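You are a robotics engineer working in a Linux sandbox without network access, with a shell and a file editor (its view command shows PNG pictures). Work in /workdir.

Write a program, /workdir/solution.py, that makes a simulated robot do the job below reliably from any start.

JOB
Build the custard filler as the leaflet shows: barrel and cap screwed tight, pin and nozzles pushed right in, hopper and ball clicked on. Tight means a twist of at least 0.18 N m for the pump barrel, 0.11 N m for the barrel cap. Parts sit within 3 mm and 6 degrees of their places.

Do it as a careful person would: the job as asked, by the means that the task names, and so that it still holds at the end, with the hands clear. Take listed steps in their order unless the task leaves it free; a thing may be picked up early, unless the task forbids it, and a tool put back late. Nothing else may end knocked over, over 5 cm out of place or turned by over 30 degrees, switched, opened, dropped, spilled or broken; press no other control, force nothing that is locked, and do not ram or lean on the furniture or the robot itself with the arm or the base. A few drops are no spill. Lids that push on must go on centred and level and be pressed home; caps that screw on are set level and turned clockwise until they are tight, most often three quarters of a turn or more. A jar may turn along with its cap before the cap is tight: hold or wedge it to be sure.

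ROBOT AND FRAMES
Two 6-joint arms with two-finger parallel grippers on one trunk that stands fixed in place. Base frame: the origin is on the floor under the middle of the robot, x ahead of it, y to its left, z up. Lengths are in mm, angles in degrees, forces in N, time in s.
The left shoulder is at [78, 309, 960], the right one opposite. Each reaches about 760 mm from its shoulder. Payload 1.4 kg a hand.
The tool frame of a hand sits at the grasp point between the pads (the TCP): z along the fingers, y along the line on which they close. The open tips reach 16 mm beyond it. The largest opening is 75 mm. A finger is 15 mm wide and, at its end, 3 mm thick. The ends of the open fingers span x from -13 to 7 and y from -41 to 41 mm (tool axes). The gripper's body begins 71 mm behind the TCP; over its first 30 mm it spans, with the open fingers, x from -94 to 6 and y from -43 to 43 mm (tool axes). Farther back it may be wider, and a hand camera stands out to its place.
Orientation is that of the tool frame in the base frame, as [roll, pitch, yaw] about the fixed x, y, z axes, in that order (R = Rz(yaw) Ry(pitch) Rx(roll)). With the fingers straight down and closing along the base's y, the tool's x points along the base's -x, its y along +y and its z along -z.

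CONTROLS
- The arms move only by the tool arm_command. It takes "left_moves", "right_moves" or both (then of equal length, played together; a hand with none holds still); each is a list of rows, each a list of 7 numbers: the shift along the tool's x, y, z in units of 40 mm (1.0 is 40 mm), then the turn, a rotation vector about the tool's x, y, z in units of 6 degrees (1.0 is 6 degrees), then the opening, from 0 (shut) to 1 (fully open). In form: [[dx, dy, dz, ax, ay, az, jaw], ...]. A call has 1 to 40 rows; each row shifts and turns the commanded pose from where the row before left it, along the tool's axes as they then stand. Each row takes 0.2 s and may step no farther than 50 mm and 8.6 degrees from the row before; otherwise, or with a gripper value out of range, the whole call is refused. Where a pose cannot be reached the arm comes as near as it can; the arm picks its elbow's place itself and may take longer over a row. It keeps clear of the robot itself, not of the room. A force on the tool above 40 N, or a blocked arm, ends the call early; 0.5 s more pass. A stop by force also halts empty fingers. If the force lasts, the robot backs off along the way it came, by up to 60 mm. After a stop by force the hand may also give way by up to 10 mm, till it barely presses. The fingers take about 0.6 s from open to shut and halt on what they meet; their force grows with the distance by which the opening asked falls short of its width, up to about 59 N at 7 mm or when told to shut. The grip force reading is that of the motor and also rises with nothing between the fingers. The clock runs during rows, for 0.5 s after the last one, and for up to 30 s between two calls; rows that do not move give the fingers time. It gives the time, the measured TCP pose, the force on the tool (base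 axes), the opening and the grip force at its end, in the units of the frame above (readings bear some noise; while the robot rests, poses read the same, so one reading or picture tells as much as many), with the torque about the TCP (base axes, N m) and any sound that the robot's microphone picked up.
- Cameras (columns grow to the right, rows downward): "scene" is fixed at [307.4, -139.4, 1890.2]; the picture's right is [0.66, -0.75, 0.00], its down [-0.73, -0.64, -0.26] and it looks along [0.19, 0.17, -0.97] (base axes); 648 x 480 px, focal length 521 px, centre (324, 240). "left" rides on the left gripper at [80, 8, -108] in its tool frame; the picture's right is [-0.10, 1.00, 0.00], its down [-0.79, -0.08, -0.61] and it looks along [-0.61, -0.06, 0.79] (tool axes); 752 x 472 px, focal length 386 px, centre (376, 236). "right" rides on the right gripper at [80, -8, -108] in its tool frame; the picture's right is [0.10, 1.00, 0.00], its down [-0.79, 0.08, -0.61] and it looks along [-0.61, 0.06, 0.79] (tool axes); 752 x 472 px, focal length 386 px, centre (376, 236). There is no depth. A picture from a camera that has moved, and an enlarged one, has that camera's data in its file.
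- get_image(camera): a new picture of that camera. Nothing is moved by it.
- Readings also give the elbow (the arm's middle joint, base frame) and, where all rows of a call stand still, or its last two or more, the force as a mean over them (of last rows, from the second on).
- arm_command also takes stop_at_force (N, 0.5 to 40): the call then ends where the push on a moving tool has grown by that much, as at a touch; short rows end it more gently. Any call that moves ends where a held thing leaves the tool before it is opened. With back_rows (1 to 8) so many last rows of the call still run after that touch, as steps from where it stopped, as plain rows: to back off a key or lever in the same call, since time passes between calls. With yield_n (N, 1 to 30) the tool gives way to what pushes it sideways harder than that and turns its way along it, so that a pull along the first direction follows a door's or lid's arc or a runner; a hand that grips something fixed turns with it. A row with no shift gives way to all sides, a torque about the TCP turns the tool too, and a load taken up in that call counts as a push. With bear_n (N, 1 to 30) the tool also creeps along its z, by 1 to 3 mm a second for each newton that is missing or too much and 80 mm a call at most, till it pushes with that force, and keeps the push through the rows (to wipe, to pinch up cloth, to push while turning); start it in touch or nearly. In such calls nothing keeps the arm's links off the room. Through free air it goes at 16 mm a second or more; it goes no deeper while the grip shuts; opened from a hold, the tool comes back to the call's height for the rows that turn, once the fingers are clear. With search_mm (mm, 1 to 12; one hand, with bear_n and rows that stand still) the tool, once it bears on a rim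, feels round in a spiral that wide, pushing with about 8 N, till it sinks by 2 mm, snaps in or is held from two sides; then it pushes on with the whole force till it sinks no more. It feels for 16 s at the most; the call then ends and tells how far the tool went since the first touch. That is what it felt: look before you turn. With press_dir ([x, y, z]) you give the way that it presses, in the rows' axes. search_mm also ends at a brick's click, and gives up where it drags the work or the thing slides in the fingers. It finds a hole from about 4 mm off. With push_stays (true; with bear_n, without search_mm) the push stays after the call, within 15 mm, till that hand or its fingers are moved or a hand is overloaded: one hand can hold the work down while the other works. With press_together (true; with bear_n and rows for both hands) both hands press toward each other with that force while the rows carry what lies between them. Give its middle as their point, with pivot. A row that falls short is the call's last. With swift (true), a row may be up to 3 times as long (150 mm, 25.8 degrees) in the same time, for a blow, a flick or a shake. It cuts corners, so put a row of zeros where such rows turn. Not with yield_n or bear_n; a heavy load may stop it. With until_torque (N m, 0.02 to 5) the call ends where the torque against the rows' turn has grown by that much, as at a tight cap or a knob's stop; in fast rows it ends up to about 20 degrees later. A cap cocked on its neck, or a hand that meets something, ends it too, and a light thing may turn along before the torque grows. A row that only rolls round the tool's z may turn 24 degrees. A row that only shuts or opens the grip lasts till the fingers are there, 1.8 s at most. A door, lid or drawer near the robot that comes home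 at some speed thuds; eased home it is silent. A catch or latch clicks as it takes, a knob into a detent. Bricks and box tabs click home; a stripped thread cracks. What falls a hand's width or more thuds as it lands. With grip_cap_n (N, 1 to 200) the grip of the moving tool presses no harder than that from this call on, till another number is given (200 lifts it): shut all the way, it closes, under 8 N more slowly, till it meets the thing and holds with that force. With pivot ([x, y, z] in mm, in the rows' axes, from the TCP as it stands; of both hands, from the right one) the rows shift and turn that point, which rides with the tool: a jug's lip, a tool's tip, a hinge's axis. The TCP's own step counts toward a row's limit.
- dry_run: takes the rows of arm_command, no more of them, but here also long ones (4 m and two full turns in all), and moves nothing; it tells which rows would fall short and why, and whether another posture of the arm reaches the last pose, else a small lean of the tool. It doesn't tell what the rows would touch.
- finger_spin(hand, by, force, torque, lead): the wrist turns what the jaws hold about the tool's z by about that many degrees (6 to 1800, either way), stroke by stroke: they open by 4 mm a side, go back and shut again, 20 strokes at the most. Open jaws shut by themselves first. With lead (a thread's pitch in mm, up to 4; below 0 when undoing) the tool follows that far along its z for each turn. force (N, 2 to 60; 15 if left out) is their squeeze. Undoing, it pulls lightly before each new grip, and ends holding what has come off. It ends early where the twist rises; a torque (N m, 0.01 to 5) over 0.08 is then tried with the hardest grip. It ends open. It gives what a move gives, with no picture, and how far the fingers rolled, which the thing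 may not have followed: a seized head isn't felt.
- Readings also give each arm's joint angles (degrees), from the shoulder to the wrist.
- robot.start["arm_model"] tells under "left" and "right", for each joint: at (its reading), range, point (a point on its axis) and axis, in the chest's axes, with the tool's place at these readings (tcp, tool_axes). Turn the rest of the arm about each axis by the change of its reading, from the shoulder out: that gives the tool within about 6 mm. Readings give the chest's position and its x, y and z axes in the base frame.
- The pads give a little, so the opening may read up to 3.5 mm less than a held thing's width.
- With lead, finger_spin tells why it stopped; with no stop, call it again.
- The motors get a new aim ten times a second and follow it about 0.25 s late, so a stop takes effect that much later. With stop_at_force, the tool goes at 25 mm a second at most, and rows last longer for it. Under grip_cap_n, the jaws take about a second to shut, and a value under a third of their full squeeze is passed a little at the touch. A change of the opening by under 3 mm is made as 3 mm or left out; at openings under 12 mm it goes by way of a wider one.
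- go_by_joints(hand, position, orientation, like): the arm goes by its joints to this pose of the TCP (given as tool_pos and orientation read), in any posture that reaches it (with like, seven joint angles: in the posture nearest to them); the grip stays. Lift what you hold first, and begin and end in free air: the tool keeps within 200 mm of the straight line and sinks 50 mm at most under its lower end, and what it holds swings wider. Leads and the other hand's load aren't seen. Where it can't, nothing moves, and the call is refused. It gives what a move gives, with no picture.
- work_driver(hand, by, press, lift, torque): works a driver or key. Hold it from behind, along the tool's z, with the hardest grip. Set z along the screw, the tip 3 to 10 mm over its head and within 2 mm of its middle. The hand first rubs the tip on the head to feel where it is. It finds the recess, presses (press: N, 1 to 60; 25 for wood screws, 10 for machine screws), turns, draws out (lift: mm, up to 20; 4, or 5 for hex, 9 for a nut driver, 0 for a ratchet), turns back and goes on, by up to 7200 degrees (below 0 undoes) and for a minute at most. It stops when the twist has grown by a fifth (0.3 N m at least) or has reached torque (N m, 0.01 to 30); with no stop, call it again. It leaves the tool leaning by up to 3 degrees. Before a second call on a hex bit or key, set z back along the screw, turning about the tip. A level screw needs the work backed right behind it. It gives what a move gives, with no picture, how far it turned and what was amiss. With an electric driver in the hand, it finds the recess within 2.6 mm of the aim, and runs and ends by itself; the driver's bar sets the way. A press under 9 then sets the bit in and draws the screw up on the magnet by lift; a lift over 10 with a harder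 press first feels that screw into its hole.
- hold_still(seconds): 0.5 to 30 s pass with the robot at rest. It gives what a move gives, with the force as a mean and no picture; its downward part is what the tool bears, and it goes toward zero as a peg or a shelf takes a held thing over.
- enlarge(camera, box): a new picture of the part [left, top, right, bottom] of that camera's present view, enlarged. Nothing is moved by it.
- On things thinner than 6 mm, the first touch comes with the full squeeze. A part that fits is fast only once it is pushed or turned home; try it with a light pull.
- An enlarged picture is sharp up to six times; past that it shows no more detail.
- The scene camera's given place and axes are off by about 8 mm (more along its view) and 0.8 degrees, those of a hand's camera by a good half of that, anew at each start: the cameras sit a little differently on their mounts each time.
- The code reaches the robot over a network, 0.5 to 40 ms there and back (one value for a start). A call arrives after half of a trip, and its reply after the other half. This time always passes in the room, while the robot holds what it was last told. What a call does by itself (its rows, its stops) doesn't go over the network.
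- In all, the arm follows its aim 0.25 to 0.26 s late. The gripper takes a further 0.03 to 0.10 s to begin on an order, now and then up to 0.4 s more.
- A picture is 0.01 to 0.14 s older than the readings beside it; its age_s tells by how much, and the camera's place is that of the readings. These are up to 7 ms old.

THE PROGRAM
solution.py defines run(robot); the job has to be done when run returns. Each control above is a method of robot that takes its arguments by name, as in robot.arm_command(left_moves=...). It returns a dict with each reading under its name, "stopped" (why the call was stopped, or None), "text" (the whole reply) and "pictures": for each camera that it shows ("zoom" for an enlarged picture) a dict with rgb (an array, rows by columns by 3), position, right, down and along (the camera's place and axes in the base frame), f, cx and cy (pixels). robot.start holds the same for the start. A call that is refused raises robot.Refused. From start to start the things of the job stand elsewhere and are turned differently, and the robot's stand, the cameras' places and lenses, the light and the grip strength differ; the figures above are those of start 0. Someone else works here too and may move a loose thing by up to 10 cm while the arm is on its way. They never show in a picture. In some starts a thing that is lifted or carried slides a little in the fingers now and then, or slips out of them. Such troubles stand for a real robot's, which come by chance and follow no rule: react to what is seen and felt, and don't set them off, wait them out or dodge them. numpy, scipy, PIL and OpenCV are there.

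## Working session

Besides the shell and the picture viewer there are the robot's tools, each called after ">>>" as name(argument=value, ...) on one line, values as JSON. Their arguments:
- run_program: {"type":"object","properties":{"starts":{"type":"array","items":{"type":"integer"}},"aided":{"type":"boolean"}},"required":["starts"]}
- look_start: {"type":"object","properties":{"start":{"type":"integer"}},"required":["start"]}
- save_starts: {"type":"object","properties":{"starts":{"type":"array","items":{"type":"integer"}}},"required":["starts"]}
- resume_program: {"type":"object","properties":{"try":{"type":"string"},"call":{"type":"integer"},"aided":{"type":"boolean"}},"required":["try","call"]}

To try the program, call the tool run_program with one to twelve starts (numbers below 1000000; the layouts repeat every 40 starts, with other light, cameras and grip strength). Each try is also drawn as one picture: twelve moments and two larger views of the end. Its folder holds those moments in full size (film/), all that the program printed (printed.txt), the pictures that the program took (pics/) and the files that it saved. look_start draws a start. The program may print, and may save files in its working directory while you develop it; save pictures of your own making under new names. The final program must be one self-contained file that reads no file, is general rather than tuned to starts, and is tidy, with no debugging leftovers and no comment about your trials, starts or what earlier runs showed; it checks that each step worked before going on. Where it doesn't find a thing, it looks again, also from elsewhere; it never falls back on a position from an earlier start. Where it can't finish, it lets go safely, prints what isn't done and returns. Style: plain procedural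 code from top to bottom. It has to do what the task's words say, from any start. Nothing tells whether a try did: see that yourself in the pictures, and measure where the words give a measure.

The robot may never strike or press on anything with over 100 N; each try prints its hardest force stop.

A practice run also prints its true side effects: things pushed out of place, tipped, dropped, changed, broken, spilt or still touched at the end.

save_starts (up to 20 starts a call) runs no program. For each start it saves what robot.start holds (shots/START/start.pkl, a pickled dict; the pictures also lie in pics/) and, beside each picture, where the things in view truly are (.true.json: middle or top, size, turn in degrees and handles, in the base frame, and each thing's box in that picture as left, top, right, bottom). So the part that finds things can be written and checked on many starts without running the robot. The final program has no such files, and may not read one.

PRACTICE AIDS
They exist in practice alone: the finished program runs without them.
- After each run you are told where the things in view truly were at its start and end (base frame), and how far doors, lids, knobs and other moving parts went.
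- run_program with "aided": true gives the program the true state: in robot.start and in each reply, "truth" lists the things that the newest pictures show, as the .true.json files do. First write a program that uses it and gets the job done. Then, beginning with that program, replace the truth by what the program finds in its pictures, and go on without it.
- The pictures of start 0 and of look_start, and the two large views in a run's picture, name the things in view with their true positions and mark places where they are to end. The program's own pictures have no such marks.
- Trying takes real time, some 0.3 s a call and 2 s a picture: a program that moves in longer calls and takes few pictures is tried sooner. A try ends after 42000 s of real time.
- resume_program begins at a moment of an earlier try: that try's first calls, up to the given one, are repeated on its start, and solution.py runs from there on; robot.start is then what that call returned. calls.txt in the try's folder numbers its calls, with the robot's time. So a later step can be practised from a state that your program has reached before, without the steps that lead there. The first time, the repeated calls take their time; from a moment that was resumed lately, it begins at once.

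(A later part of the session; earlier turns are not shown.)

```bash
cd /workdir/dev; cat src/b_kit.py src/f_planning.py
```

```text
# ---------------------------------------------------------------- the kit

ALONG_Y = turn(X, -90)
INLET, PUMP = -80, 70
BODY = [
    box(-119.4, 124.4, -129.3, 39.2, 2.2, 11.6), box(-109.6, 103.9, -31, 31, 11.6, 61.5),
    *[lathe([(16.9, 61.5), (16.9, 79.5, 1), (15.6, 82), (11.9, 82), (11.9, 70, 1), (0, 70)], shift([x, 0, 0]))
      for x in (INLET, PUMP)],
    *[lathe([(0, -31), (8.9, -31, 1), (8.9, -56), (11.2, -56), (11.2, -31)], shift([x, 0, 43.6]) @ ALONG_Y)
      for x in (35, 85)],
    box(-11.8, 11.8, -15.7, 15.7, 61.5, 185.6), box(-15, -11.8, -15.7, 15.7, 170.6, 206),
    box(-11.8, 11.8, -15.7, -8.7, 185.6, 206), box(-11.8, 11.8, 8.7, 15.7, 185.6, 206),
    lathe([(5, -15.7)], shift([0, 0, 194]) @ ALONG_Y),
    *[box(20, 100, y - 1.4, y + 1.4, 11.6, 16.6) for y in (-123.7, -60.5)],
    *[box(x - 1.5, x + 1.5, -121.2, -63, 11.6, 16.6) for x in (6.5, 113.5)]]

# Upright parts have their origin in the middle of their foot, the handle in its hole, and the pin and the nozzles
# in the shoulder that seats, with y along the way in. rest: the origin's height over the board. axis: what the part
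# is round about. colour: the logarithms of red / green, blue / green and brightness, each against the board's wood.
KIT = {
    'hopper': dict(rest=0, axis=Z, colour=(-0.08, 0.08, 0.0), shape=[
        lathe([(0, 0), (21.9, 0), (21.9, 32, 1)]),
        lathe([(0, 32), (21.9, 32, 1), (52.4, 82.7, 1), (52.4, 108.8), (49, 108.8), (49, 83, 1), (0, 83)])]),
    'lid': dict(rest=0, axis=Z, colour=(-0.75, 0.25, 0.0), shape=[
        lathe([(0, 7), (54, 7), (54, 10.4), (0, 10.4)]), lathe([(0, 10.4), (50, 10.4, 1), (0, 12)]),
        lathe([(0, 11.6), (9.9, 11.6), (12, 27.9), (10.3, 30), (0, 30)])]),
    'tray': dict(rest=0, axis=None, colour=(-0.12, 0.22, -1.1), shape=[
        dict(hull(np.vstack([rounded(50 - k, 28.1 - k, z, 5.7 - k)
                             for k, z in ((2.3, 0), (0, 2.3), (0, 15.8), (2.2, 18))]), False),
             lines=np.roll(rounded(47.6, 26.3, 18, 3), 1, 0).reshape(4, 4, 3)[:, :2])]),
    'handle': dict(rest=16, axis=None, colour=(-0.11, 0.18, -0.2), shape=[
        box(-10.7, 127.8, -7.6, 7.6, -7.67, 7.67),
        dict(lathe([(3.9, 7.7), (3.9, 21.7, 1), (2.5, 24), (0, 24)], shift([118.2, 0, 0])), weight=3),
        *[dict(lathe([(5, y)], ALONG_Y), weight=3) for y in (-7.6, 7.6)]]),
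    'cap': dict(rest=0, axis=Z, colour=(-0.11, 0.2, -0.9), shape=[
        lathe([(0, 0.2), (27.65, 0.2), (27.65, 18), (6.9, 18), (6.9, 12, 1), (0, 12)])]),
    'ball': dict(rest=0, axis=Z, colour=(0.8, 0.15, -0.9), shape=[sphere(16.5, 15)]),
    'ring': dict(rest=7, axis=Z, colour=(-0.6, -0.25, -0.5), shape=[
        lathe([(18, 0.4), (24, 0.4), (24, 7.35), (23.45, 8), (18.6, 8), (18, 7.35, 1), (18, 0.4, 1)])]),
    'collar': dict(rest=0, axis=Z, colour=(0.05, -0.75, -0.2), shape=[
        lathe([(6.65, 0.4), (13, 0.2), (13, 13.2), (12.45, 14), (7.6, 14), (6.65, 12.7), (6.65, 0.4, 1)])]),
    'cone': dict(rest=0, axis=Z, colour=(-0.38, 0.68, -0.8), shape=[
        lathe([(0, 0), (8.5, 0), (10, 2, 1), (10, 6), (0, 6)]), lathe([(5.95, 6), (5.95, 23, 1), (5.1, 25), (0, 25)])]),
    'pin': dict(rest=20, axis=Y, colour=(0.09, -0.58, -0.3), shape=[
        lathe([(0, -16), (7.87, -16), (8.8, -14.85), (8.8, -0.2), (0, -0.2)], ALONG_Y),
        lathe([(3.98, 0), (3.98, 36.6), (1.5, 42), (0, 42)], ALONG_Y)]),
    'nozzle': dict(rest=20, axis=Y, colour=(-0.13, 0.2, 0.15), shape=[
        lathe([(0, -18.1), (5.9, -18.1), (9.8, -14), (9.8, 0), (0, 0)], ALONG_Y),
        lathe([(7, 0), (7, 22.5), (0, 22.5)], ALONG_Y),
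        lathe([(0, -60.6), (2, -60.6), (3.05, -56.3), (3.05, -18.1)], ALONG_Y)]),
    'piston': dict(rest=0, axis=Z, colour=(-0.11, 0.2, 0.0), shape=[
        lathe([(0, 0.1), (16.5, 0.1), (16.5, 13.9), (0, 13.9)]),
        lathe([(6, 13.9), (6, 70.6, 1), (5.15, 73), (0, 73)])]),
    'spring': dict(rest=0, axis=Z, colour=(-0.1, 0.18, -0.1), shape=[
        hoop(14.35, 1.16, 1.6), hoop(14.35, 1.16, 28.4),
        lathe([(0, 2.4), (15.3, 2.4, 1), (15.3, 27.6, 1), (0, 27.6)], opaque=False)]),
    'barrel': dict(rest=0, axis=Z, colour=(-0.1, 0.15, -0.1), shape=[tube(22, 19.2, 0.2, 75, opaque=False)]),
}


def kind(name):
    return KIT[name.split()[0]]


def filling(shape, low, high, count):
    """Points spread evenly over where the distance from a shape lies between low and high."""
    edges = outline(shape, np.array([300.0, 200, 100]), 3)[0]
    points = np.random.default_rng(0).uniform(edges.min(0) - max(high, 0), edges.max(0) + max(high, 0), (6000, 3))
    gap = distance(shape, points)
    return points[(gap > low) & (gap < high)][:count]


def grounded(part, at):
    """A pose of a part, raised or lowered until it just touches the level z = 0."""
    return shift(-carried(at, part['edges'])[:, 2].min() * Z) @ at


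# The tilts about x in which a part may lie after a fall.
FALLS = dict(hopper=(70,), handle=(0, 90, -90), ring=(0,), collar=(90,), cone=(103,), pin=(-7,), nozzle=(0,),
             piston=(100,), spring=(90,), barrel=(90,))

for key, part in KIT.items():
    part['inside'], part['around'] = filling(part['shape'], -99, -0.5, 24), filling(part['shape'], 6, 12, 24)
    part['skin'], part['edges'] = filling(part['shape'], -2, 0, 60), outline(part['shape'], 500 * X, 1)[0]
    part['opaque'] = part['shape'][0]['opaque']
    part['middle'], part['foot'] = part['skin'].mean(0), grounded(part, np.eye(4))
    part['lies'] = [shift(part['rest'] * Z)] + [grounded(part, turn(X, tilt)) for tilt in FALLS.get(key, ())]


# ---------------------------------------------------------------- choosing grasps

FINGERTIP, FINGER_CORNER = np.array([1, 0, 15.0]), np.array([7, 0, 15.5])
PLATE_SPOTS = [(x, y, 12) for y in (-115, -60) for x in (-105, -70, -40, -15)]

# The leaflet's order, and each part's seat in the body's frame.
SEATS = {'ring 1': (INLET, 0, 61.5), 'ring 2': (PUMP, 0, 61.5), 'cone 1': (INLET, 0, 70), 'cone 2': (PUMP, 0, 70),
         'barrel': (PUMP, 0, 69.5), 'spring': (PUMP, 0, 82), 'piston': (PUMP, 0, 112), 'cap': (PUMP, 0, 135),
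         'collar': (PUMP, 0, 153), 'handle': (0, 0, 194), 'pin': (0, -15.7, 194), 'ball': (118.2, 0, 202),
         'tray': (60, -92, 12), 'nozzle 1': (35, -56, 43.6), 'nozzle 2': (85, -56, 43.6),
         'hopper': (INLET, 0, 69.5), 'lid': (INLET, 0, 171)}

# pinches: where the lowest corner of the fingers may take the part. headings: which way they may point in its frame.
# steepest: how far they may tilt. width: across the pinch. squeeze: the grip's force.
# entry: how far from its seat the part comes to the mouth. lean: how it leans there. step: how far aside it tries
# if it sticks there. bite: how far past the mouth it counts as inside. play: how far off its line it may then seem.
# drop: how far from its seat it is let go. mate: the part that it goes into or onto.
# fit: whether it is loose, pushed in or pressed till it snaps. tight: the twist that it is screwed to.
HANDLING = {
    'ring': dict(pinches=[(x, 0, 6.5) for x in (-21, 21)], width=6, squeeze=12, entry=20.5, lean=8, bite=1.8, drop=15),
    'cone': dict(pinches=[(0, 0, 14)], width=12, squeeze=20, entry=12, drop=1),
    'barrel': dict(pinches=[(0, 0, 50)], width=44, squeeze=20, entry=12.5, drop=6, tight=0.18),
    'spring': dict(pinches=[(0, 0, 17)], width=32, squeeze=10, entry=63, bite=8, play=8, step=2.8, drop=49,
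                   mate='barrel'),
    'piston': dict(pinches=[(0, 0, 52)], width=12, squeeze=25, entry=33, play=5, step=2, drop=2, mate='barrel'),
    'cap': dict(pinches=[(0, 0, 3)], width=55.5, squeeze=25, entry=36, play=13, drop=6, mate='piston', tight=0.11),
    'collar': dict(pinches=[(0, 0, 3)], width=26, squeeze=25, entry=32, play=13, drop=3, mate='piston'),
    'handle': dict(pinches=[(118.3, 0, 9.5)], headings=(70, 90, 110, 250, 270, 290), width=8, squeeze=60, entry=20,
                   lean=10, play=12, drop=0),
    'pin': dict(pinches=[(0, 2.2, -4.5)], steepest=34, width=17.5, squeeze=60, entry=42, bite=1.6, drop=14, fit='push'),
    'ball': dict(pinches=[(0, 0, 4)], width=32, squeeze=60, entry=16, bite=2.5, play=6, drop=0.5, mate='handle',
                 fit='snap'),
    'tray': dict(pinches=[(x, 0, 7) for x in (-48.7, 48.7)], headings=(90, 270), width=2.4, squeeze=30, entry=5,
                 lean=7, play=5, drop=1),
    'nozzle': dict(pinches=[(0, -10.5, -7)], width=19.8, squeeze=60, entry=23, lean=8, bite=0.2, play=2.6, drop=0,
                   fit='push'),
    'hopper': dict(pinches=[(x, 0, 86) for x in (-50.7, 50.7)], steepest=66, width=3.4, squeeze=40, entry=12.5,
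                   drop=1.5),
    # The hopper only clicks on under a push along its middle, which it gets through the lid's knob.
    'lid': dict(pinches=[(0, 0, 15)], width=23, squeeze=30, entry=8, play=5, drop=1, mate='hopper', fit='snap'),
}

# The handle has play in its fork, the ball moves it, and the tray has play in its frame: how well they are centred.
TOLERANCES = dict(handle=(1.6, 3, 2), ball=(9, 1.2, 2.5), tray=(1.4, 1.4, 2))

# How far aside, back and askew these parts may seem while they rest in their seats with nothing on top of them yet.
LEEWAYS = dict(handle=(3.3, 2.5, 4), tray=(4, 2.8, 2.2), spring=(7, 7, 12), piston=(5, 5, 9))

# For parts that lie awkwardly: where the middle of the pads may take them, and how far they may lean when set upright.
RESCUES = dict(hopper=([(x, 0, 99) for x in (-50.7, 50.7)], 10), handle=([(118.3, 0, 16)], 30),
               collar=([(0, 0, 7)], 45), cone=([(0, 0, 18)], 30), pin=([(0, -7, 0)], 0), nozzle=([(0, -8, 0)], 0),
               piston=([(0, 0, 50)], 30), spring=([(0, 0, 18)], 33), barrel=([(0, 0, 52)], 20))


def grasp_at(pinch, heading, tilt, upright):
    """The tool's pose for a pinch. The more the fingers are tilted, the deeper they take an upright part."""
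    tool = pointing(heading, tilt) @ shift(-FINGERTIP - upright * np.clip((tilt - 10) / 5, 0, 6) * X)
    return shift(pinch - Z * carried(tool, FINGER[0])[:, 2].min()) @ tool


for key, part in KIT.items():
    part.update(headings=(90,), steepest=54, lean=0, bite=4, play=3.5, step=1.2, mate=None, fit='loose', tight=0)
    part.update(HANDLING[key], way=Y if part['axis'] is Y else -Z)
    tilts = range(-22 if part['axis'] is Y else -2, part['steepest'] + 1, 4)
    ways = list(itertools.product(part['pinches'], part['headings'], tilts))
    part['grasps'] = np.array([grasp_at(*way, part['axis'] is not Y) for way in ways])
    part['slant'] = np.array([abs(tilt - 20) / 150 for _, _, tilt in ways])
    # Steep fingers lie along the hopper's round rim as a chord. They only serve to fetch it from far off.
    part['steep'] = np.array([max(0, tilt - 34) * (key == 'hopper') for _, _, tilt in ways])
    part['grasps'] = shift(np.outer(part['steep'], [0, 0.6, 0.25])) @ part['grasps']
    if part['axis'] is Y:
        part['turns'] = turn(Y, np.arange(-60, 61, 5))
    else:
        part['turns'] = turn(Z, np.arange(0, 360, 6 if part['axis'] is Z else 180 if key == 'tray' else 360))
    if key in ('spring', 'collar', 'barrel'):  # both ends are alike
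        flip = shift((part['edges'][:, 2].min() + part['edges'][:, 2].max()) * Z) @ turn(X, 180)
        part['turns'] = np.vstack([part['turns'], part['turns'] @ flip])
    if key in RESCUES:
        pads, most = RESCUES[key]
        tilts = range(-40, 41, 10) if key == 'hopper' else range(-130, 131, 10)
        ways = list(itertools.product(pads, (90,) if part['axis'] is Z else (90, 270), tilts))
        part['rescues'] = np.array([shift(pad) @ pointing(*way) @ shift([-1, 0, -11]) for pad, *way in ways])
        leans = turn(part['rescues'][:, :3, 1] * np.array([[np.clip(tilt - np.clip(tilt, -10, 30), -most, most)]
                                                           for _, _, tilt in ways]))
        part['leans'] = np.array([inverse(part['foot']) @ grounded(part, lean) for lean in leans])
    if key == 'handle':  # if its peg is out of reach, it is fetched by its bar
        bars = [shift(x * X) @ pointing(*way) @ shift([-1, 0, -11])
                for x, *way in itertools.product((20, 45), (0, 180), range(0, 51, 10))]
        part.update(rescues=np.vstack([part['rescues'], bars]), leans=np.vstack([part['leans'], [np.eye(4)] * len(bars)]))


def ease(hand, tools, gap, shape):
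    """How well the arm can pass through each row of tool poses: above 0 if it can, and about 1 if with ease."""
    joints = joints_for(hand, tools)
    room = np.minimum((room_in_joints(joints) - 2) / 18, (joints[..., 2] - 22) / 45).min(-1)  # a bent elbow is steadier
    free, possible = np.full(room.shape, -1.0), (room > 0) & (tools[..., 0, 2, 2] < -0.25)
    if possible.any():
        gaps = clearance(hand, joints[possible].reshape(-1, 6), gap, shape, touch=True)
        free[possible] = (gaps.reshape(possible.sum(), -1).min(1) - 2) / 12
    return np.minimum(room, free).clip(None, 1) + 0.03 * (room + free).clip(None, 5) * (np.minimum(room, free) > 0)


def pump_side():
    return max(SIDE, key=lambda hand: SIDE[hand] * world['body'][1, 0])


def pushing_hand():
    """The hand that pushes the pin and the nozzles in: the one on the pump's side, unless that is too far off."""
    hand = pump_side()
    return hand if length(world['board'][:2, 3] - [60, 300 * SIDE[hand]]) < 720 else OTHER[hand]


def plate_spots(name):
    """Where the free hand may hold the body down while a part is pushed in.

    Only a hold on the plate's front keeps the pin's high push from tipping the body. From the pump's side there is no
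    room for a hold beside the nozzles, whose low push the body's weight then has to bear.
    """
    if pushing_hand() != pump_side():
        return [(100, -113, 12)] * (name == 'pin')
    return PLATE_SPOTS[:4] + [(60, -115, 12)] if name == 'pin' else PLATE_SPOTS


def touches(spots):
    """The poses, in the body's frame, in which the free hand's shut fingers bear on some spots, and their eases."""
    tools = np.array([shift(spot) @ pointing(*way) @ shift(-FINGER_CORNER)
                      for spot, *way in itertools.product(spots, range(-60, 241, 10), (0, 15, 30, 38, 45, 50))])
    helper = OTHER[pushing_hand()]
    eases, overhead = (ease(helper, shift(np.outer(heights, Z)) @ world['body'] @ tools[:, None], 0, things())
                       for heights in ([0, 30], [70, 110]))
    return tools, np.where(eases > 0, eases * (0.8 + 0.2 * overhead.clip(-1, 1)), -9)


def helper_aside(name):
    """The shape of the free hand's arm when it holds the plate's corner, with a margin, and the ease of that hold."""
    if not plate_spots(name):
        return [], 1
    helper, (holds, eases) = OTHER[pushing_hand()], touches(plate_spots(name)[:1])
    best = np.argmax(2 * eases.clip(None, 0.7) + holds[:, 0, 2])
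    return arm_shape(helper, joints_for(helper, world['body'] @ holds[best]), 0, 20), eases[best]


def in_field(hand, tools, points):
    """For each pose of the tool: how far points of the body lie inside the field of the hand's camera (1 at most)."""
    local = inverse(tools @ arms[hand]['mount']) @ world['body'] @ np.c_[points, np.ones(len(points))].T
    return 1 - (np.abs(local[..., :2, :]) / (local[..., 2:3, :].clip(1) * [[0.97], [0.61]])).max(-2)


def open_side(name, at):
    """The side from which the fingers come to a loose part: from above, or through the hopper's mouth."""
    return at[:3, 2] if name == 'hopper' else Z


def reach(name, at, seated=False, grasps=None):
    """For each hand and grasp: the ease of holding a part at a pose, and that pose with the part turned for it."""
    part = kind(name)
    steps = (np.outer([part['drop'], part['entry'] + 10], -at[:3, :3] @ part['way']) if seated
             else np.outer([0, 45], open_side(name, at)))
    poses, shape = at @ part['turns'], things([name])
    tools = shift(steps) @ (poses @ (part['grasps'] if grasps is None else grasps)[:, None])[:, :, None]
    most = np.inf
    if seated and part['fit'] == 'push':  # one hand pushes, and leaves the other room to hold the body
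        helper, room = helper_aside(name)
        shape, most = shape + helper, [[[1.5 * room if hand == pushing_hand() else -1]] for hand in SIDE]
    elif seated and name in ('hopper', 'lid'):  # from so high up, the camera easily looks past the body
        most = [0.25 + 4.5 * (in_field(hand, tools[:, :, 1], BODY_INSIDE) > 0).mean(-1) for hand in SIDE]
    elif seated and name == 'handle':  # its fork lies far to one side of the fingers
        most = [12 * in_field(hand, tools[:, :, 1], [SEATS[name]])[..., 0] for hand in SIDE]
    eases = np.array([ease(hand, tools, min(75, part['width'] + (8 if seated else 18)), shape) for hand in SIDE])
    eases = np.minimum(eases, most)
    if seated:
        eases[:, part['steep'] > 0] = -1
    level = 1 - np.abs(tools[:, :, 0, 2, 1]) * (0.4 if seated else 0.8)
    eases = np.where(eases > 0, eases * level, -1)
    return eases.max(-1), poses[eases.argmax(-1)]


def best_grasp(name, source, target):
    """Of two reaches: the least ease, the hand, the tool's pose in the part's frame, and the part's two poses."""
    part, least = kind(name), np.minimum(source[0], target[0])
    worth = np.where(least > 0, least + 0.2 * (source[0] + target[0]) - part['slant'] - part['steep'] / 15, -9)
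    k = np.unravel_index(worth.argmax(), worth.shape)
    return least[k], list(SIDE)[k[0]], part['grasps'][k[1]], source[1][k], target[1][k]


def free_places(name, lies=(), yaws=(-20, 0, 20)):
    """Poses on the board where a part could be set down, upright or lying in one of the given ways."""
    part = kind(name)
    taken, cradles = (placed(shape, inverse(world['board'])) for shape in (things([name]), world['cradles']))

    def room(poses):
        skins = np.array([carried(at, part['skin']) for at in poses])
        return np.min([distance(taken, skins) - 15, distance(cradles, skins) - 28,
                       -distance([BOARD], skins * [1, 1, 0] - 50 * Z)], (0, 2))

    spots = np.mgrid[-440:460:20, -160:130:20, 0:1].reshape(3, -1).T
    spots = spots[peaks(spots, room(shift(spots) @ part['foot']), 60, 20)]
    poses = np.array([shift(spot) @ turn(Z, yaw) @ lie for spot in spots for lie in (part['foot'], *lies)
                      for yaw in ((0,) if part['axis'] is Z and lie[2, 2] > 0.9 else yaws)]).reshape(-1, 4, 4)
    return world['board'] @ poses[room(poses) > -5] if len(poses) else poses


def plan_rescue(name, target):
    """For a part that lies awkwardly: the first of up to three moves after which a grasp takes it to its seat."""
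    part = kind(name)
    source = reach(name, world['loose'][name], grasps=part['rescues'])
    fallen = [lie for lie in part['lies'] if lie[2, 2] < 0.9]
    for places in (free_places(name), free_places(name, fallen, range(0, 360, 30))):
        upright = places[:, 2, 2] > 0.9
        leans = np.where(upright[:, None, None, None], part['leans'], np.eye(4))
        takes = np.array([reach(name, place, grasps=part['rescues'])[0] for place in places])
        leaves = [reach(name, place, grasps=lean @ part['rescues']) for place, lean in zip(places, leans)]
        eases = np.array([leave[0] for leave in leaves]) * (1 - 0.5 * length(leans[:, None, :, :2, 2]))
        onward = np.array([best_grasp(name, reach(name, place), target)[0] if good else -1
                           for place, good in zip(places, upright)])
        for _ in range(3):
            worth = np.minimum(np.minimum(source[0], eases), onward[:, None, None]) + 0.02 * (source[0] + eases)
            place, *k = np.unravel_index(worth.argmax(), worth.shape)
            if worth.max() > 0.12:
                log('  rescue', name, _, worth.max().round(2), k, pretty(inverse(world['board']) @ places[place]))  #dev
                return (list(SIDE)[k[0]], part['rescues'][k[1]], source[1][k[0], k[1]], inverse(leans[place, k[1]]),
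                        leaves[place][1][k[0], k[1]])
            onward = np.minimum(np.minimum(takes[:, None], eases).max((2, 3)), onward).max(1)
    return None


def plan(name, goal):
    """Chooses how to take a part to its seat or, where no one grasp does that well, to a free place on the way.

    Gives the hand, the grasp, the part's pose for it, a change of the part's frame that makes it fit where it is to go,
    and the free place or None. Gives None if the part is out of reach.
    """
    source, target = reach(name, world['loose'][name]), reach(name, goal, True)
    least, *choice, end = best_grasp(name, source, target)
    best = 3 * least, *choice, inverse(end) @ goal, None
    for place in free_places(name) if least < 0.25 and source[0].max() > 0 else ():
        between = reach(name, place)
        first, *choice, end = best_grasp(name, source, between)
        second = best_grasp(name, between, target)[0]
        worth = min(first, second) + 0.2 * second - length(place[:3, 3] - world['loose'][name][:3, 3]) / 2000
        if min(first, second) > 0 and worth > best[0]:
            best = worth, *choice, np.eye(4), end
    log('  grasp', name, best[1], 'tilt', round(np.degrees(np.arccos(-best[2][2, 2]))), round(best[0], 2), best[-1] is None) if best[0] > 0 else 0  #dev
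    return best[1:] if best[0] > 0 else plan_rescue(name, target) if 'rescues' in kind(name) else None


def front_ease(body):
    """With the body at a pose: the ease of fitting the hardest of the parts that go in from the front."""
    kept, names, eases = dict(world), list(SEATS), []
    for name in (name for name in names if kind(name)['way'] is Y):
        world.update(body=body, loose={}, fitted={before: shift(SEATS[before]) for before in names[:names.index(name)]})
        eases.append(reach(name, body @ shift(SEATS[name]), True)[0].max())
    world.update(kept)
    return min(eases)


def plan_strokes(name):
    """Chooses the hand that can turn a fitted part farthest, and gives the tool's poses in the part's frame."""
    post = placed([box(-24, 21, -25, 25, 61, 215)], world['body'])  # with a margin: the body turns if it is brushed
    part, shape, best = kind(name), things([name]) + post, (0, None, [])
    holds = turn(Z, np.arange(354, -1, -6)) @ part['grasps'][:, None]
    for hand in SIDE:
        tools = (world['body'] @ shift(SEATS[name]) @ holds)[:, :, None]
        steady = joints_for(hand, shift(11 * Z) @ tools)[..., 0, 2] > 46  # a stretched arm swings after each stroke
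        for row, eases in zip(holds, steady * ease(hand, tools, part['width'] + 10, shape)):
            first = eases.argmin()
            for good, run in itertools.groupby(np.roll(np.arange(len(row)), -first), lambda k: eases[k] > 0.3):
                run = list(run)
                best = max(best, (good * eases[run].clip(0, 0.7).sum(), hand, row[run]), key=lambda result: result[0])
    if len(best[2]) < 4:
        raise Trouble('there is no room to turn the %s' % name)
    return best[1:]


VERBOSE = True; log = print  #dev
```

```bash
cd /workdir/dev; sed -n 1,330p src/g_handling.py
```

```text
# ---------------------------------------------------------------- taking parts up

def locate(name, pictures, lenience):
    """Measures a loose part in close pictures. Tells whether it still stands about where it was thought to."""
    part, others, guess, best = kind(name), things([name]) + STAND, world['loose'][name], (None, 0)
    for wide, slope in ((5, 2 if part['axis'] is Y else 0.4), (8, 7)):
        spin = 0 if part['axis'] is Z and guess[2, 2] >= 0.9 else wide / 2
        spread = [wide, wide, wide * len(pictures) / 2, slope, slope, spin]
        result = fit(pictures, part['shape'], guess, shift(carried(guess, part['middle'])), spread, others)
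        best = result if result[1] > best[1] + 0.03 else best
        if best[1] > 0.45:
            break
    if best[1] < (0.45 if part['opaque'] and part['axis'] is not Y else 0.37) - lenience:
        find_again(name, carried(guess, part['middle']))
        return False
    at, best = best[0], (best[0], 0)
    for roll in (0, 180, 90, 270) if name == 'handle' else ():
        for end in (at @ turn(X, roll), at @ turn(X, roll) @ shift([117.3, 0, 0]) @ turn(Z, 180)):
            best = max(best, (end, peg_shows(pictures, end)), key=lambda result: result[1])
        if best[1] > 0.4:
            break
    world['loose'][name] = best[0]
    change = untwist(inverse(guess) @ best[0])
    return length(change[:3]) < 15 and length(change[3:]) < 20


def grasp(hand, name, at, tool, squeeze):
    """Shuts the fingers on a part, which should be at a pose for which the tool was to be at another."""
    arm = arms[hand]
    log('pick miss', untwist(inverse(tool) @ tool_of(hand)).round(1))  #dev
    shut_jaw(hand, squeeze)
    log('gap', arm['gap'], 'for', kind(name)['width'], untwist(inverse(tool) @ tool_of(hand)).round(1))  #dev
    arm.update(held=name, grip=inverse(tool_of(hand)) @ at, pinched=carried(inverse(tool_of(hand)) @ tool, FINGERTIP),
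               lean=np.eye(4))
    move_in_grip(hand, shift(-arm['pinched'][1] * Y))
    return holding(hand)


def move_in_grip(hand, motion):
    """Takes note of a motion of the held part, given in the tool's frame."""
    arms[hand].update(grip=motion @ arms[hand]['grip'], pinched=carried(motion, arms[hand]['pinched']))


def holding(hand):
    """Whether the fingers stand as far apart as the part in them is wide."""
    width = kind(arms[hand]['held'])['width']
    return max(width - 4.5, 0.25 * width) < arms[hand]['gap'] < width + 3 + 7 * (arms[hand]['held'] == 'handle')


def pick(name):
    """Takes a part up. Gives the hand, and a free place where it is to be set down or None if it can go to its seat."""
    part = kind(name)
    if name not in world['loose']:
        raise Trouble('the %s is not to be found' % name)
    for tries in range(7):
        choice = plan(name, world['body'] @ shift(SEATS[name]))
        if choice is None:  # it may have been seen wrongly
            find_again(name, carried(world['loose'][name], part['middle']))
            choice = plan(name, world['body'] @ shift(SEATS[name]))
        if choice is None:
            raise Trouble('the %s is out of reach' % name)
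        hand, hold, world['loose'][name], change, place = choice
        open_jaw(hand, part['width'] + 18)
        up = open_side(name, world['loose'][name])
        travel(hand, shift(52 * up) @ world['loose'][name] @ hold)
        pictures, lenience = [snap(hand)], min(0.03 * tries, 0.09)
        if not locate(name, pictures, lenience):
            continue
        settle(hand, shift(22 * up) @ world['loose'][name] @ hold, -up)
        # It takes both pictures to tell how far off a see-through part is.
        if not locate(name, [snap(hand)] + ([] if part['opaque'] else pictures), lenience):
            continue
        descend(hand, world['loose'][name] @ hold, up)
        if grasp(hand, name, world['loose'][name], world['loose'][name] @ hold, part['squeeze']):
            low = tool_of(hand)
            glide(hand, shift(25 * Z) @ low)
            if see_held(hand, [snap(hand, held_points(hand))], things([name])):
                miss = carried(inverse(arms[hand]['grip']), FINGERTIP) - carried(hold, FINGERTIP)
                log('pinch', name, miss.round(1))  #dev
                as_planned = length(miss) < 6 and (miss[2] > -1.8 or not name.startswith('ring'))
                if as_planned or tries > 1 or place is not None:
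                    arms[hand]['grip'] = arms[hand]['grip'] @ change
                    del world['loose'][name]
                    return hand, place
            if holding(hand):
                descend(hand, low)
        open_jaw(hand, part['width'] + 18)
        glide(hand, shift(35 * up) @ tool_of(hand))
    find_again(name, carried(world['loose'][name], part['middle']), world['loose'][name])
    raise Trouble('the %s cannot be taken up' % name)


def held_pose(hand):
    return tool_of(hand) @ arms[hand]['grip']


def held_points(hand):
    skin = carried(tool_of(hand), load_of(hand))
    return np.vstack([skin + 12, skin - 12])


def see_held(hand, pictures, blockers):
    """Measures how the part sits in the fingers. Tells whether it is there."""
    arm, shape = arms[hand], kind(arms[hand]['held'])['shape']
    pinch = tool_of(hand) @ shift([-2, 0, 10])
    move_in_grip(hand, shift(-arm['pinched'][1] * Y))  # what is pinched stays midway between the fingers
    best = fit(pictures, shape, held_pose(hand), pinch, [0] * 6, blockers)
    for margin, spread in ((0.015, [1, 0.5, 1, 0.7, 2, 0.7]), (0.04, [4, 0.6, 4, 2, 7, 2]),
                           (0.06, [7, 1, 7, 4, 16, 4])):
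        result = fit(pictures, shape, held_pose(hand), pinch, spread, blockers)
        best = result if result[1] > best[1] + margin else best
        if best[1] > 0.52:
            break
    if best[1] > 0.38:
        move_in_grip(hand, inverse(tool_of(hand)) @ best[0] @ inverse(arm['grip']))
    return best[1] > (0.38 if kind(arm['held'])['opaque'] else 0.3) and holding(hand)


def let_go(hand, way=-Z):
    """Opens the fingers and draws them back against a direction."""
    name, gap = arms[hand]['held'], arms[hand]['gap']
    open_jaw(hand, max(kind(name)['width'] + 10, gap + 10, 30 * name.startswith('ring')))
    glide(hand, shift(-30 * way) @ tool_of(hand), 50)


def set_down(hand, place):
    """Sets the held part down on the board."""
    arm, tool = arms[hand], place @ inverse(arms[hand]['grip'])
    travel(hand, shift(30 * Z) @ tool)
    glide(hand, shift(-4 * Z) @ tool, 35)
    world['loose'][arm['held']] = held_pose(hand)
    let_go(hand, -open_side(arm['held'], place))


def put_aside(hand):
    """Sets the held part down on a free place that the hand reaches well, as upright as the grip allows."""
    arm, part = arms[hand], kind(arms[hand]['held'])
    places = (free_places(arm['held'], yaws=(0,))[:, None] @ turn(Z, np.arange(0, 360, 20))).reshape(-1, 4, 4)
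    for lean in turn(arm['grip'][1, :3], np.array([0, 15, -15, 30, -30, 60, -60, 90, -90])):
        grip = arm['grip'] @ inverse(grounded(part, lean)) @ part['foot']
        tools = shift(np.outer([0, 30], Z)) @ (places @ inverse(grip))[:, None]
        eases = ease(hand, tools, part['width'] + 10, things())
        if eases.max(initial=0) > 0:
            worths = np.where(eases > 0, eases - length(places[:, :3, 3] - held_pose(hand)[:3, 3]) / 600, -9)
            arm['grip'] = grip
            return set_down(hand, places[worths.argmax()])
    raise Trouble('there is no room to set the %s down' % arm['held'])


# ---------------------------------------------------------------- putting parts in

def assembly(without=None):
    """The shape of the parts that are fitted."""
    return [solid for name, seat in world['fitted'].items() if name != without
            for solid in placed(kind(name)['shape'], world['body'] @ seat)]


def seat_of(name):
    """A part's seat in the body's frame, shifted with the part that it goes into or onto."""
    part, mouth = kind(name), SEATS[name] - kind(name)['entry'] * kind(name)['way']
    moved = world['fitted'][part['mate']] @ inverse(shift(SEATS[part['mate']])) if part['mate'] else np.eye(4)
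    return moved @ shift(SEATS[name]) if name == 'ball' else shift(SEATS[name] + carried(moved, mouth) - mouth)


def way_of(name):
    return (world['body'] @ seat_of(name))[:3, :3] @ kind(name)['way']


def look(hand, name, wide=1.5):
    """Measures the body, the mate and the held part from close by a part's seat. Gives an enlarged picture."""
    part, arm = kind(name), arms[hand]
    mouth = world['body'] @ shift(SEATS[name] - part['entry'] * part['way'])
    held = placed(part['shape'], held_pose(hand)) if arm['held'] else []
    points = corners(mouth[:3, 3], 35)
    pictures = [snap(hand), snap(hand, np.vstack([points, held_points(hand)]) if held else points)]
    best = None, 0
    for spread in (wide, 6, 12):
        at, _ = fit(pictures[:1], BODY, world['body'], mouth, [spread] * 3 + [spread / 6] * 3, held + assembly())
        result = fit(pictures, BODY, at, mouth, [1, 1, 1, 0.25, 0.25, 0.25], held + assembly())
        best = result if result[1] > best[1] + 0.03 else best
        if best[1] > 0.48:
            break
    if best[1] < 0.4:
        world['body_lost'] = True
        raise Trouble('the body is not to be seen from the seat of the %s' % name)
    world['body'] = best[0]
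    body, mate = placed(BODY, world['body']), part['mate']
    if mate and held:
        at = world['body'] @ world['fitted'][mate]
        slack = (at, [0.7, 0.7, 0.7, 1, 5, 0.5]) if mate == 'handle' else (mouth, [1.2, 1.2, 0.5, 0.8, 0.8, 0.4])
        at, quality = fit(pictures, kind(mate)['shape'], at, *slack, held + body + assembly(mate))
        if quality > 0.4:
            world['fitted'][mate] = inverse(world['body']) @ at
    if held and not see_held(hand, pictures[1:], body + assembly(name)):
        raise Trouble('the %s has left the fingers' % name)
    log('look', name, misfit(hand, name).round(1) if held else '', (seat_of(name)[:3, 3] - SEATS[name]).round(1) if mate else '', verr(name, inverse(world['body']) @ held_pose(hand)) if held else '')  #dev
    return pictures[1]


def come_near(hand, name, tool):
    """Goes to a pose near a part's seat, given in the body's frame, after a look from farther off."""
    for back in (45, 20, 0):
        off = shift(back * (backward(world['body'] @ tool) + 0.5 * Z)) @ world['body'] @ tool
        joints = joints_for(hand, off)
        free = clearance(hand, [joints], arms[hand]['gap'], things(), load_of(hand))[0]
        if room_in_joints(joints) > 3 and joints[2] > 36 and free > 8:
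            break
    travel(hand, off)
    look(hand, name, 5)
    travel(hand, world['body'] @ tool)


def misfit(hand, name):
    """The shift and turn of the held part from its seat."""
    return untwist(inverse(world['body'] @ seat_of(name)) @ held_pose(hand))


def short_of(hand, name):
    """How far the held part, or the corner that it leads with, still has to go along its way."""
    return (arms[hand]['lean'][:3, 3] - misfit(hand, name)[:3]) @ kind(name)['way']


def inside(name, at, lead=0):
    """Whether a part at a pose is past the mouth of its seat. A corner that it leads with may be farther in."""
    part, error = kind(name), untwist(inverse(world['body'] @ seat_of(name)) @ at)[:3]
    return (lead - error @ part['way'] < max(part['entry'] - part['bite'], part['drop'] + 1.5)
            and length(np.cross(error, part['way'])) < part['play'])


def entered(hand, name):
    return inside(name, held_pose(hand), arms[hand]['lean'][:3, 3] @ kind(name)['way'])


def tool_before(hand, name, back, aside=0):
    """The tool's pose when the held part is that far from its seat. Once well in, it heads for the plain seat."""
    arm, part = arms[hand], kind(name)
    seat = seat_of(name) if back > max(part['entry'] - 20, 4) else shift(SEATS[name])
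    return world['body'] @ seat @ shift(aside - back * part['way']) @ arm['lean'] @ inverse(arm['grip'])


def sideways(hand, name):
    """The direction across a part's way in which the camera judges distances worst, and the one square to it."""
    across = np.cross(held_pose(hand)[:3, 3] - eye_of(hand)[:3, 3], way_of(name))
    return np.cross(way_of(name), across) / length(across), across / length(across)


def rock(hand, name, force):
    """Pushes the held part lightly along its way and moves it round, so that it slips in."""
    angles, sizes = np.arange(20) * np.pi / 3, np.r_[np.linspace(0.7, 1.7, 15), 1.3, 0.9, 0.5, 0, 0]
    round_and_round = np.c_[np.sin(angles), 0.7 * np.sin(angles - np.minimum(angles, np.pi / 2))] * sizes[:, None]
    push(hand, tool_before(hand, name, short_of(hand, name)), held_pose(hand)[:3, 3],
         force * way_of(name) + round_and_round @ sideways(hand, name))
    log('rock', misfit(hand, name).round(1))  #dev


def leaning(hand, name):
    """How the held part leans at the mouth of its seat, the way that it is then drawn, and where it is set straight.

    A ring leads with the side away from the fingers, and ends with the inner finger on top of the boss. The tray leads
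    with a corner by the fingers. A nozzle leans about its tip. The handle keeps off the stop behind its fork.
    """
    arm, part = arms[hand], kind(name)
    pinch = carried(inverse(arm['grip']), arm['pinched']) * [1, 1, 0]
    if name.startswith('ring'):
        draw = pinch / length(pinch)
        return shift(-1.5 * draw) @ turn(np.cross(draw, Z), part['lean']), draw, (part['entry'] - 8.5, -3 * draw)
    if name == 'tray':
        draw = np.sqrt(0.5) * np.array([np.sign(pinch[0]), -1, 0])
        return shift(6.7 * Z - 3.5 * draw) @ turn(np.cross(Z, draw), part['lean']), 1.2 * draw, (-2, 5.5 * draw)
    if name.startswith('nozzle'):
        return shift(3 * Z) @ turn(X, -part['lean']), 0.6 * Z, (part['entry'] - 10, 2.5 * Z)
    off = 3 * X * (name == 'handle')
    return shift(off) @ turn(X, part['lean']), -Y, (part['entry'] - 10, off - 4 * Y)


def enter(hand, name):
    """Steers the held part by sight into the mouth of its seat. Where it sticks, it tries again a little aside.

    A part with little play leans, so that one edge dips in first, and is drawn against that side of the mouth.
    """
    arm, part, upright = arms[hand], kind(name), kind(name)['way'][2] != 0
    for aside in part['step'] * np.array([0, 0, 1, -1, 0, 2, -2, 0]):
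        joints = joints_for(hand, tool_before(hand, name, part['entry']))
        if min(room_in_joints(joints), clearance(hand, [joints], arm['gap'], things(), touch=True)[0] + 4) < 0:
            break
        arm['lean'], draw, straight = leaning(hand, name)
        offset = shift(aside * sideways(hand, name)[0])
        for _ in range(4):
            settle(hand, offset @ tool_before(hand, name, part['entry'] + 10), way_of(name))
            look(hand, name)
            left = short_of(hand, name)
            error = untwist(inverse(offset @ tool_before(hand, name, left) @ arm['grip']) @ held_pose(hand))
            if length(error[:3]) < (3 if upright else 2) and length(error[3:]) < 2 and left > part['entry'] + 6:
                break
        if upright:
            trim(hand, arm['grip'][:3, 3], (offset @ tool_before(hand, name, part['entry']) @ arm['grip'])[:3, 3])
            depth = part['entry'] - max(7, part['bite'] + 3)
            lower = (depth - short_of(hand, name)) / levers(hand, held_pose(hand)[:3, 3])[0][1, 2]
            lead = (arm['lag'][0] + arm['lag'][1]) / 2 + lower * np.array([[0.3], [0.6], [0.8], [1], [1]])
            play(hand, resting(hand) + lead * np.eye(6)[1])
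        else:
            glide(hand, offset @ tool_before(hand, name, part['entry'] - 8), 14)
        log('dip', aside, misfit(hand, name).round(1))  #dev
        if part['lean']:
            glide(hand, tool_before(hand, name, part['entry'] - 6, 8 * draw), 14)
            log('wipe', misfit(hand, name).round(1))  #dev
            arm['lean'] = np.eye(4)
            glide(hand, tool_before(hand, name, *straight), 20)
            log('straight', misfit(hand, name).round(1))  #dev
        if not entered(hand, name):
            rock(hand, name, 2.5)
        look(hand, name)
        if entered(hand, name):
            if part['mate'] == 'piston':  # the rod leans with the part that is now round it
                world['fitted']['piston'] = shift(SEATS['piston'])
            return
        glide(hand, shift((short_of(hand, name) - part['entry'] - 16) * way_of(name)) @ tool_of(hand), 40)
    raise Trouble('the %s does not go into its seat' % name)


def feed(hand, name):
    """Moves the held part on along its way, a little at a time, until it is at its depth or sticks."""
    part = kind(name)
    for _ in range(8):
        if short_of(hand, name) < part['drop'] + 1.5:
            return
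        back = max(short_of(hand, name) - 14, part['drop'] - 1)
        glide(hand, tool_before(hand, name, back), 35)
        log('feed', round(back, 1), misfit(hand, name).round(1), arms[hand]['force'])  #dev
        if short_of(hand, name) > back + 4:
```

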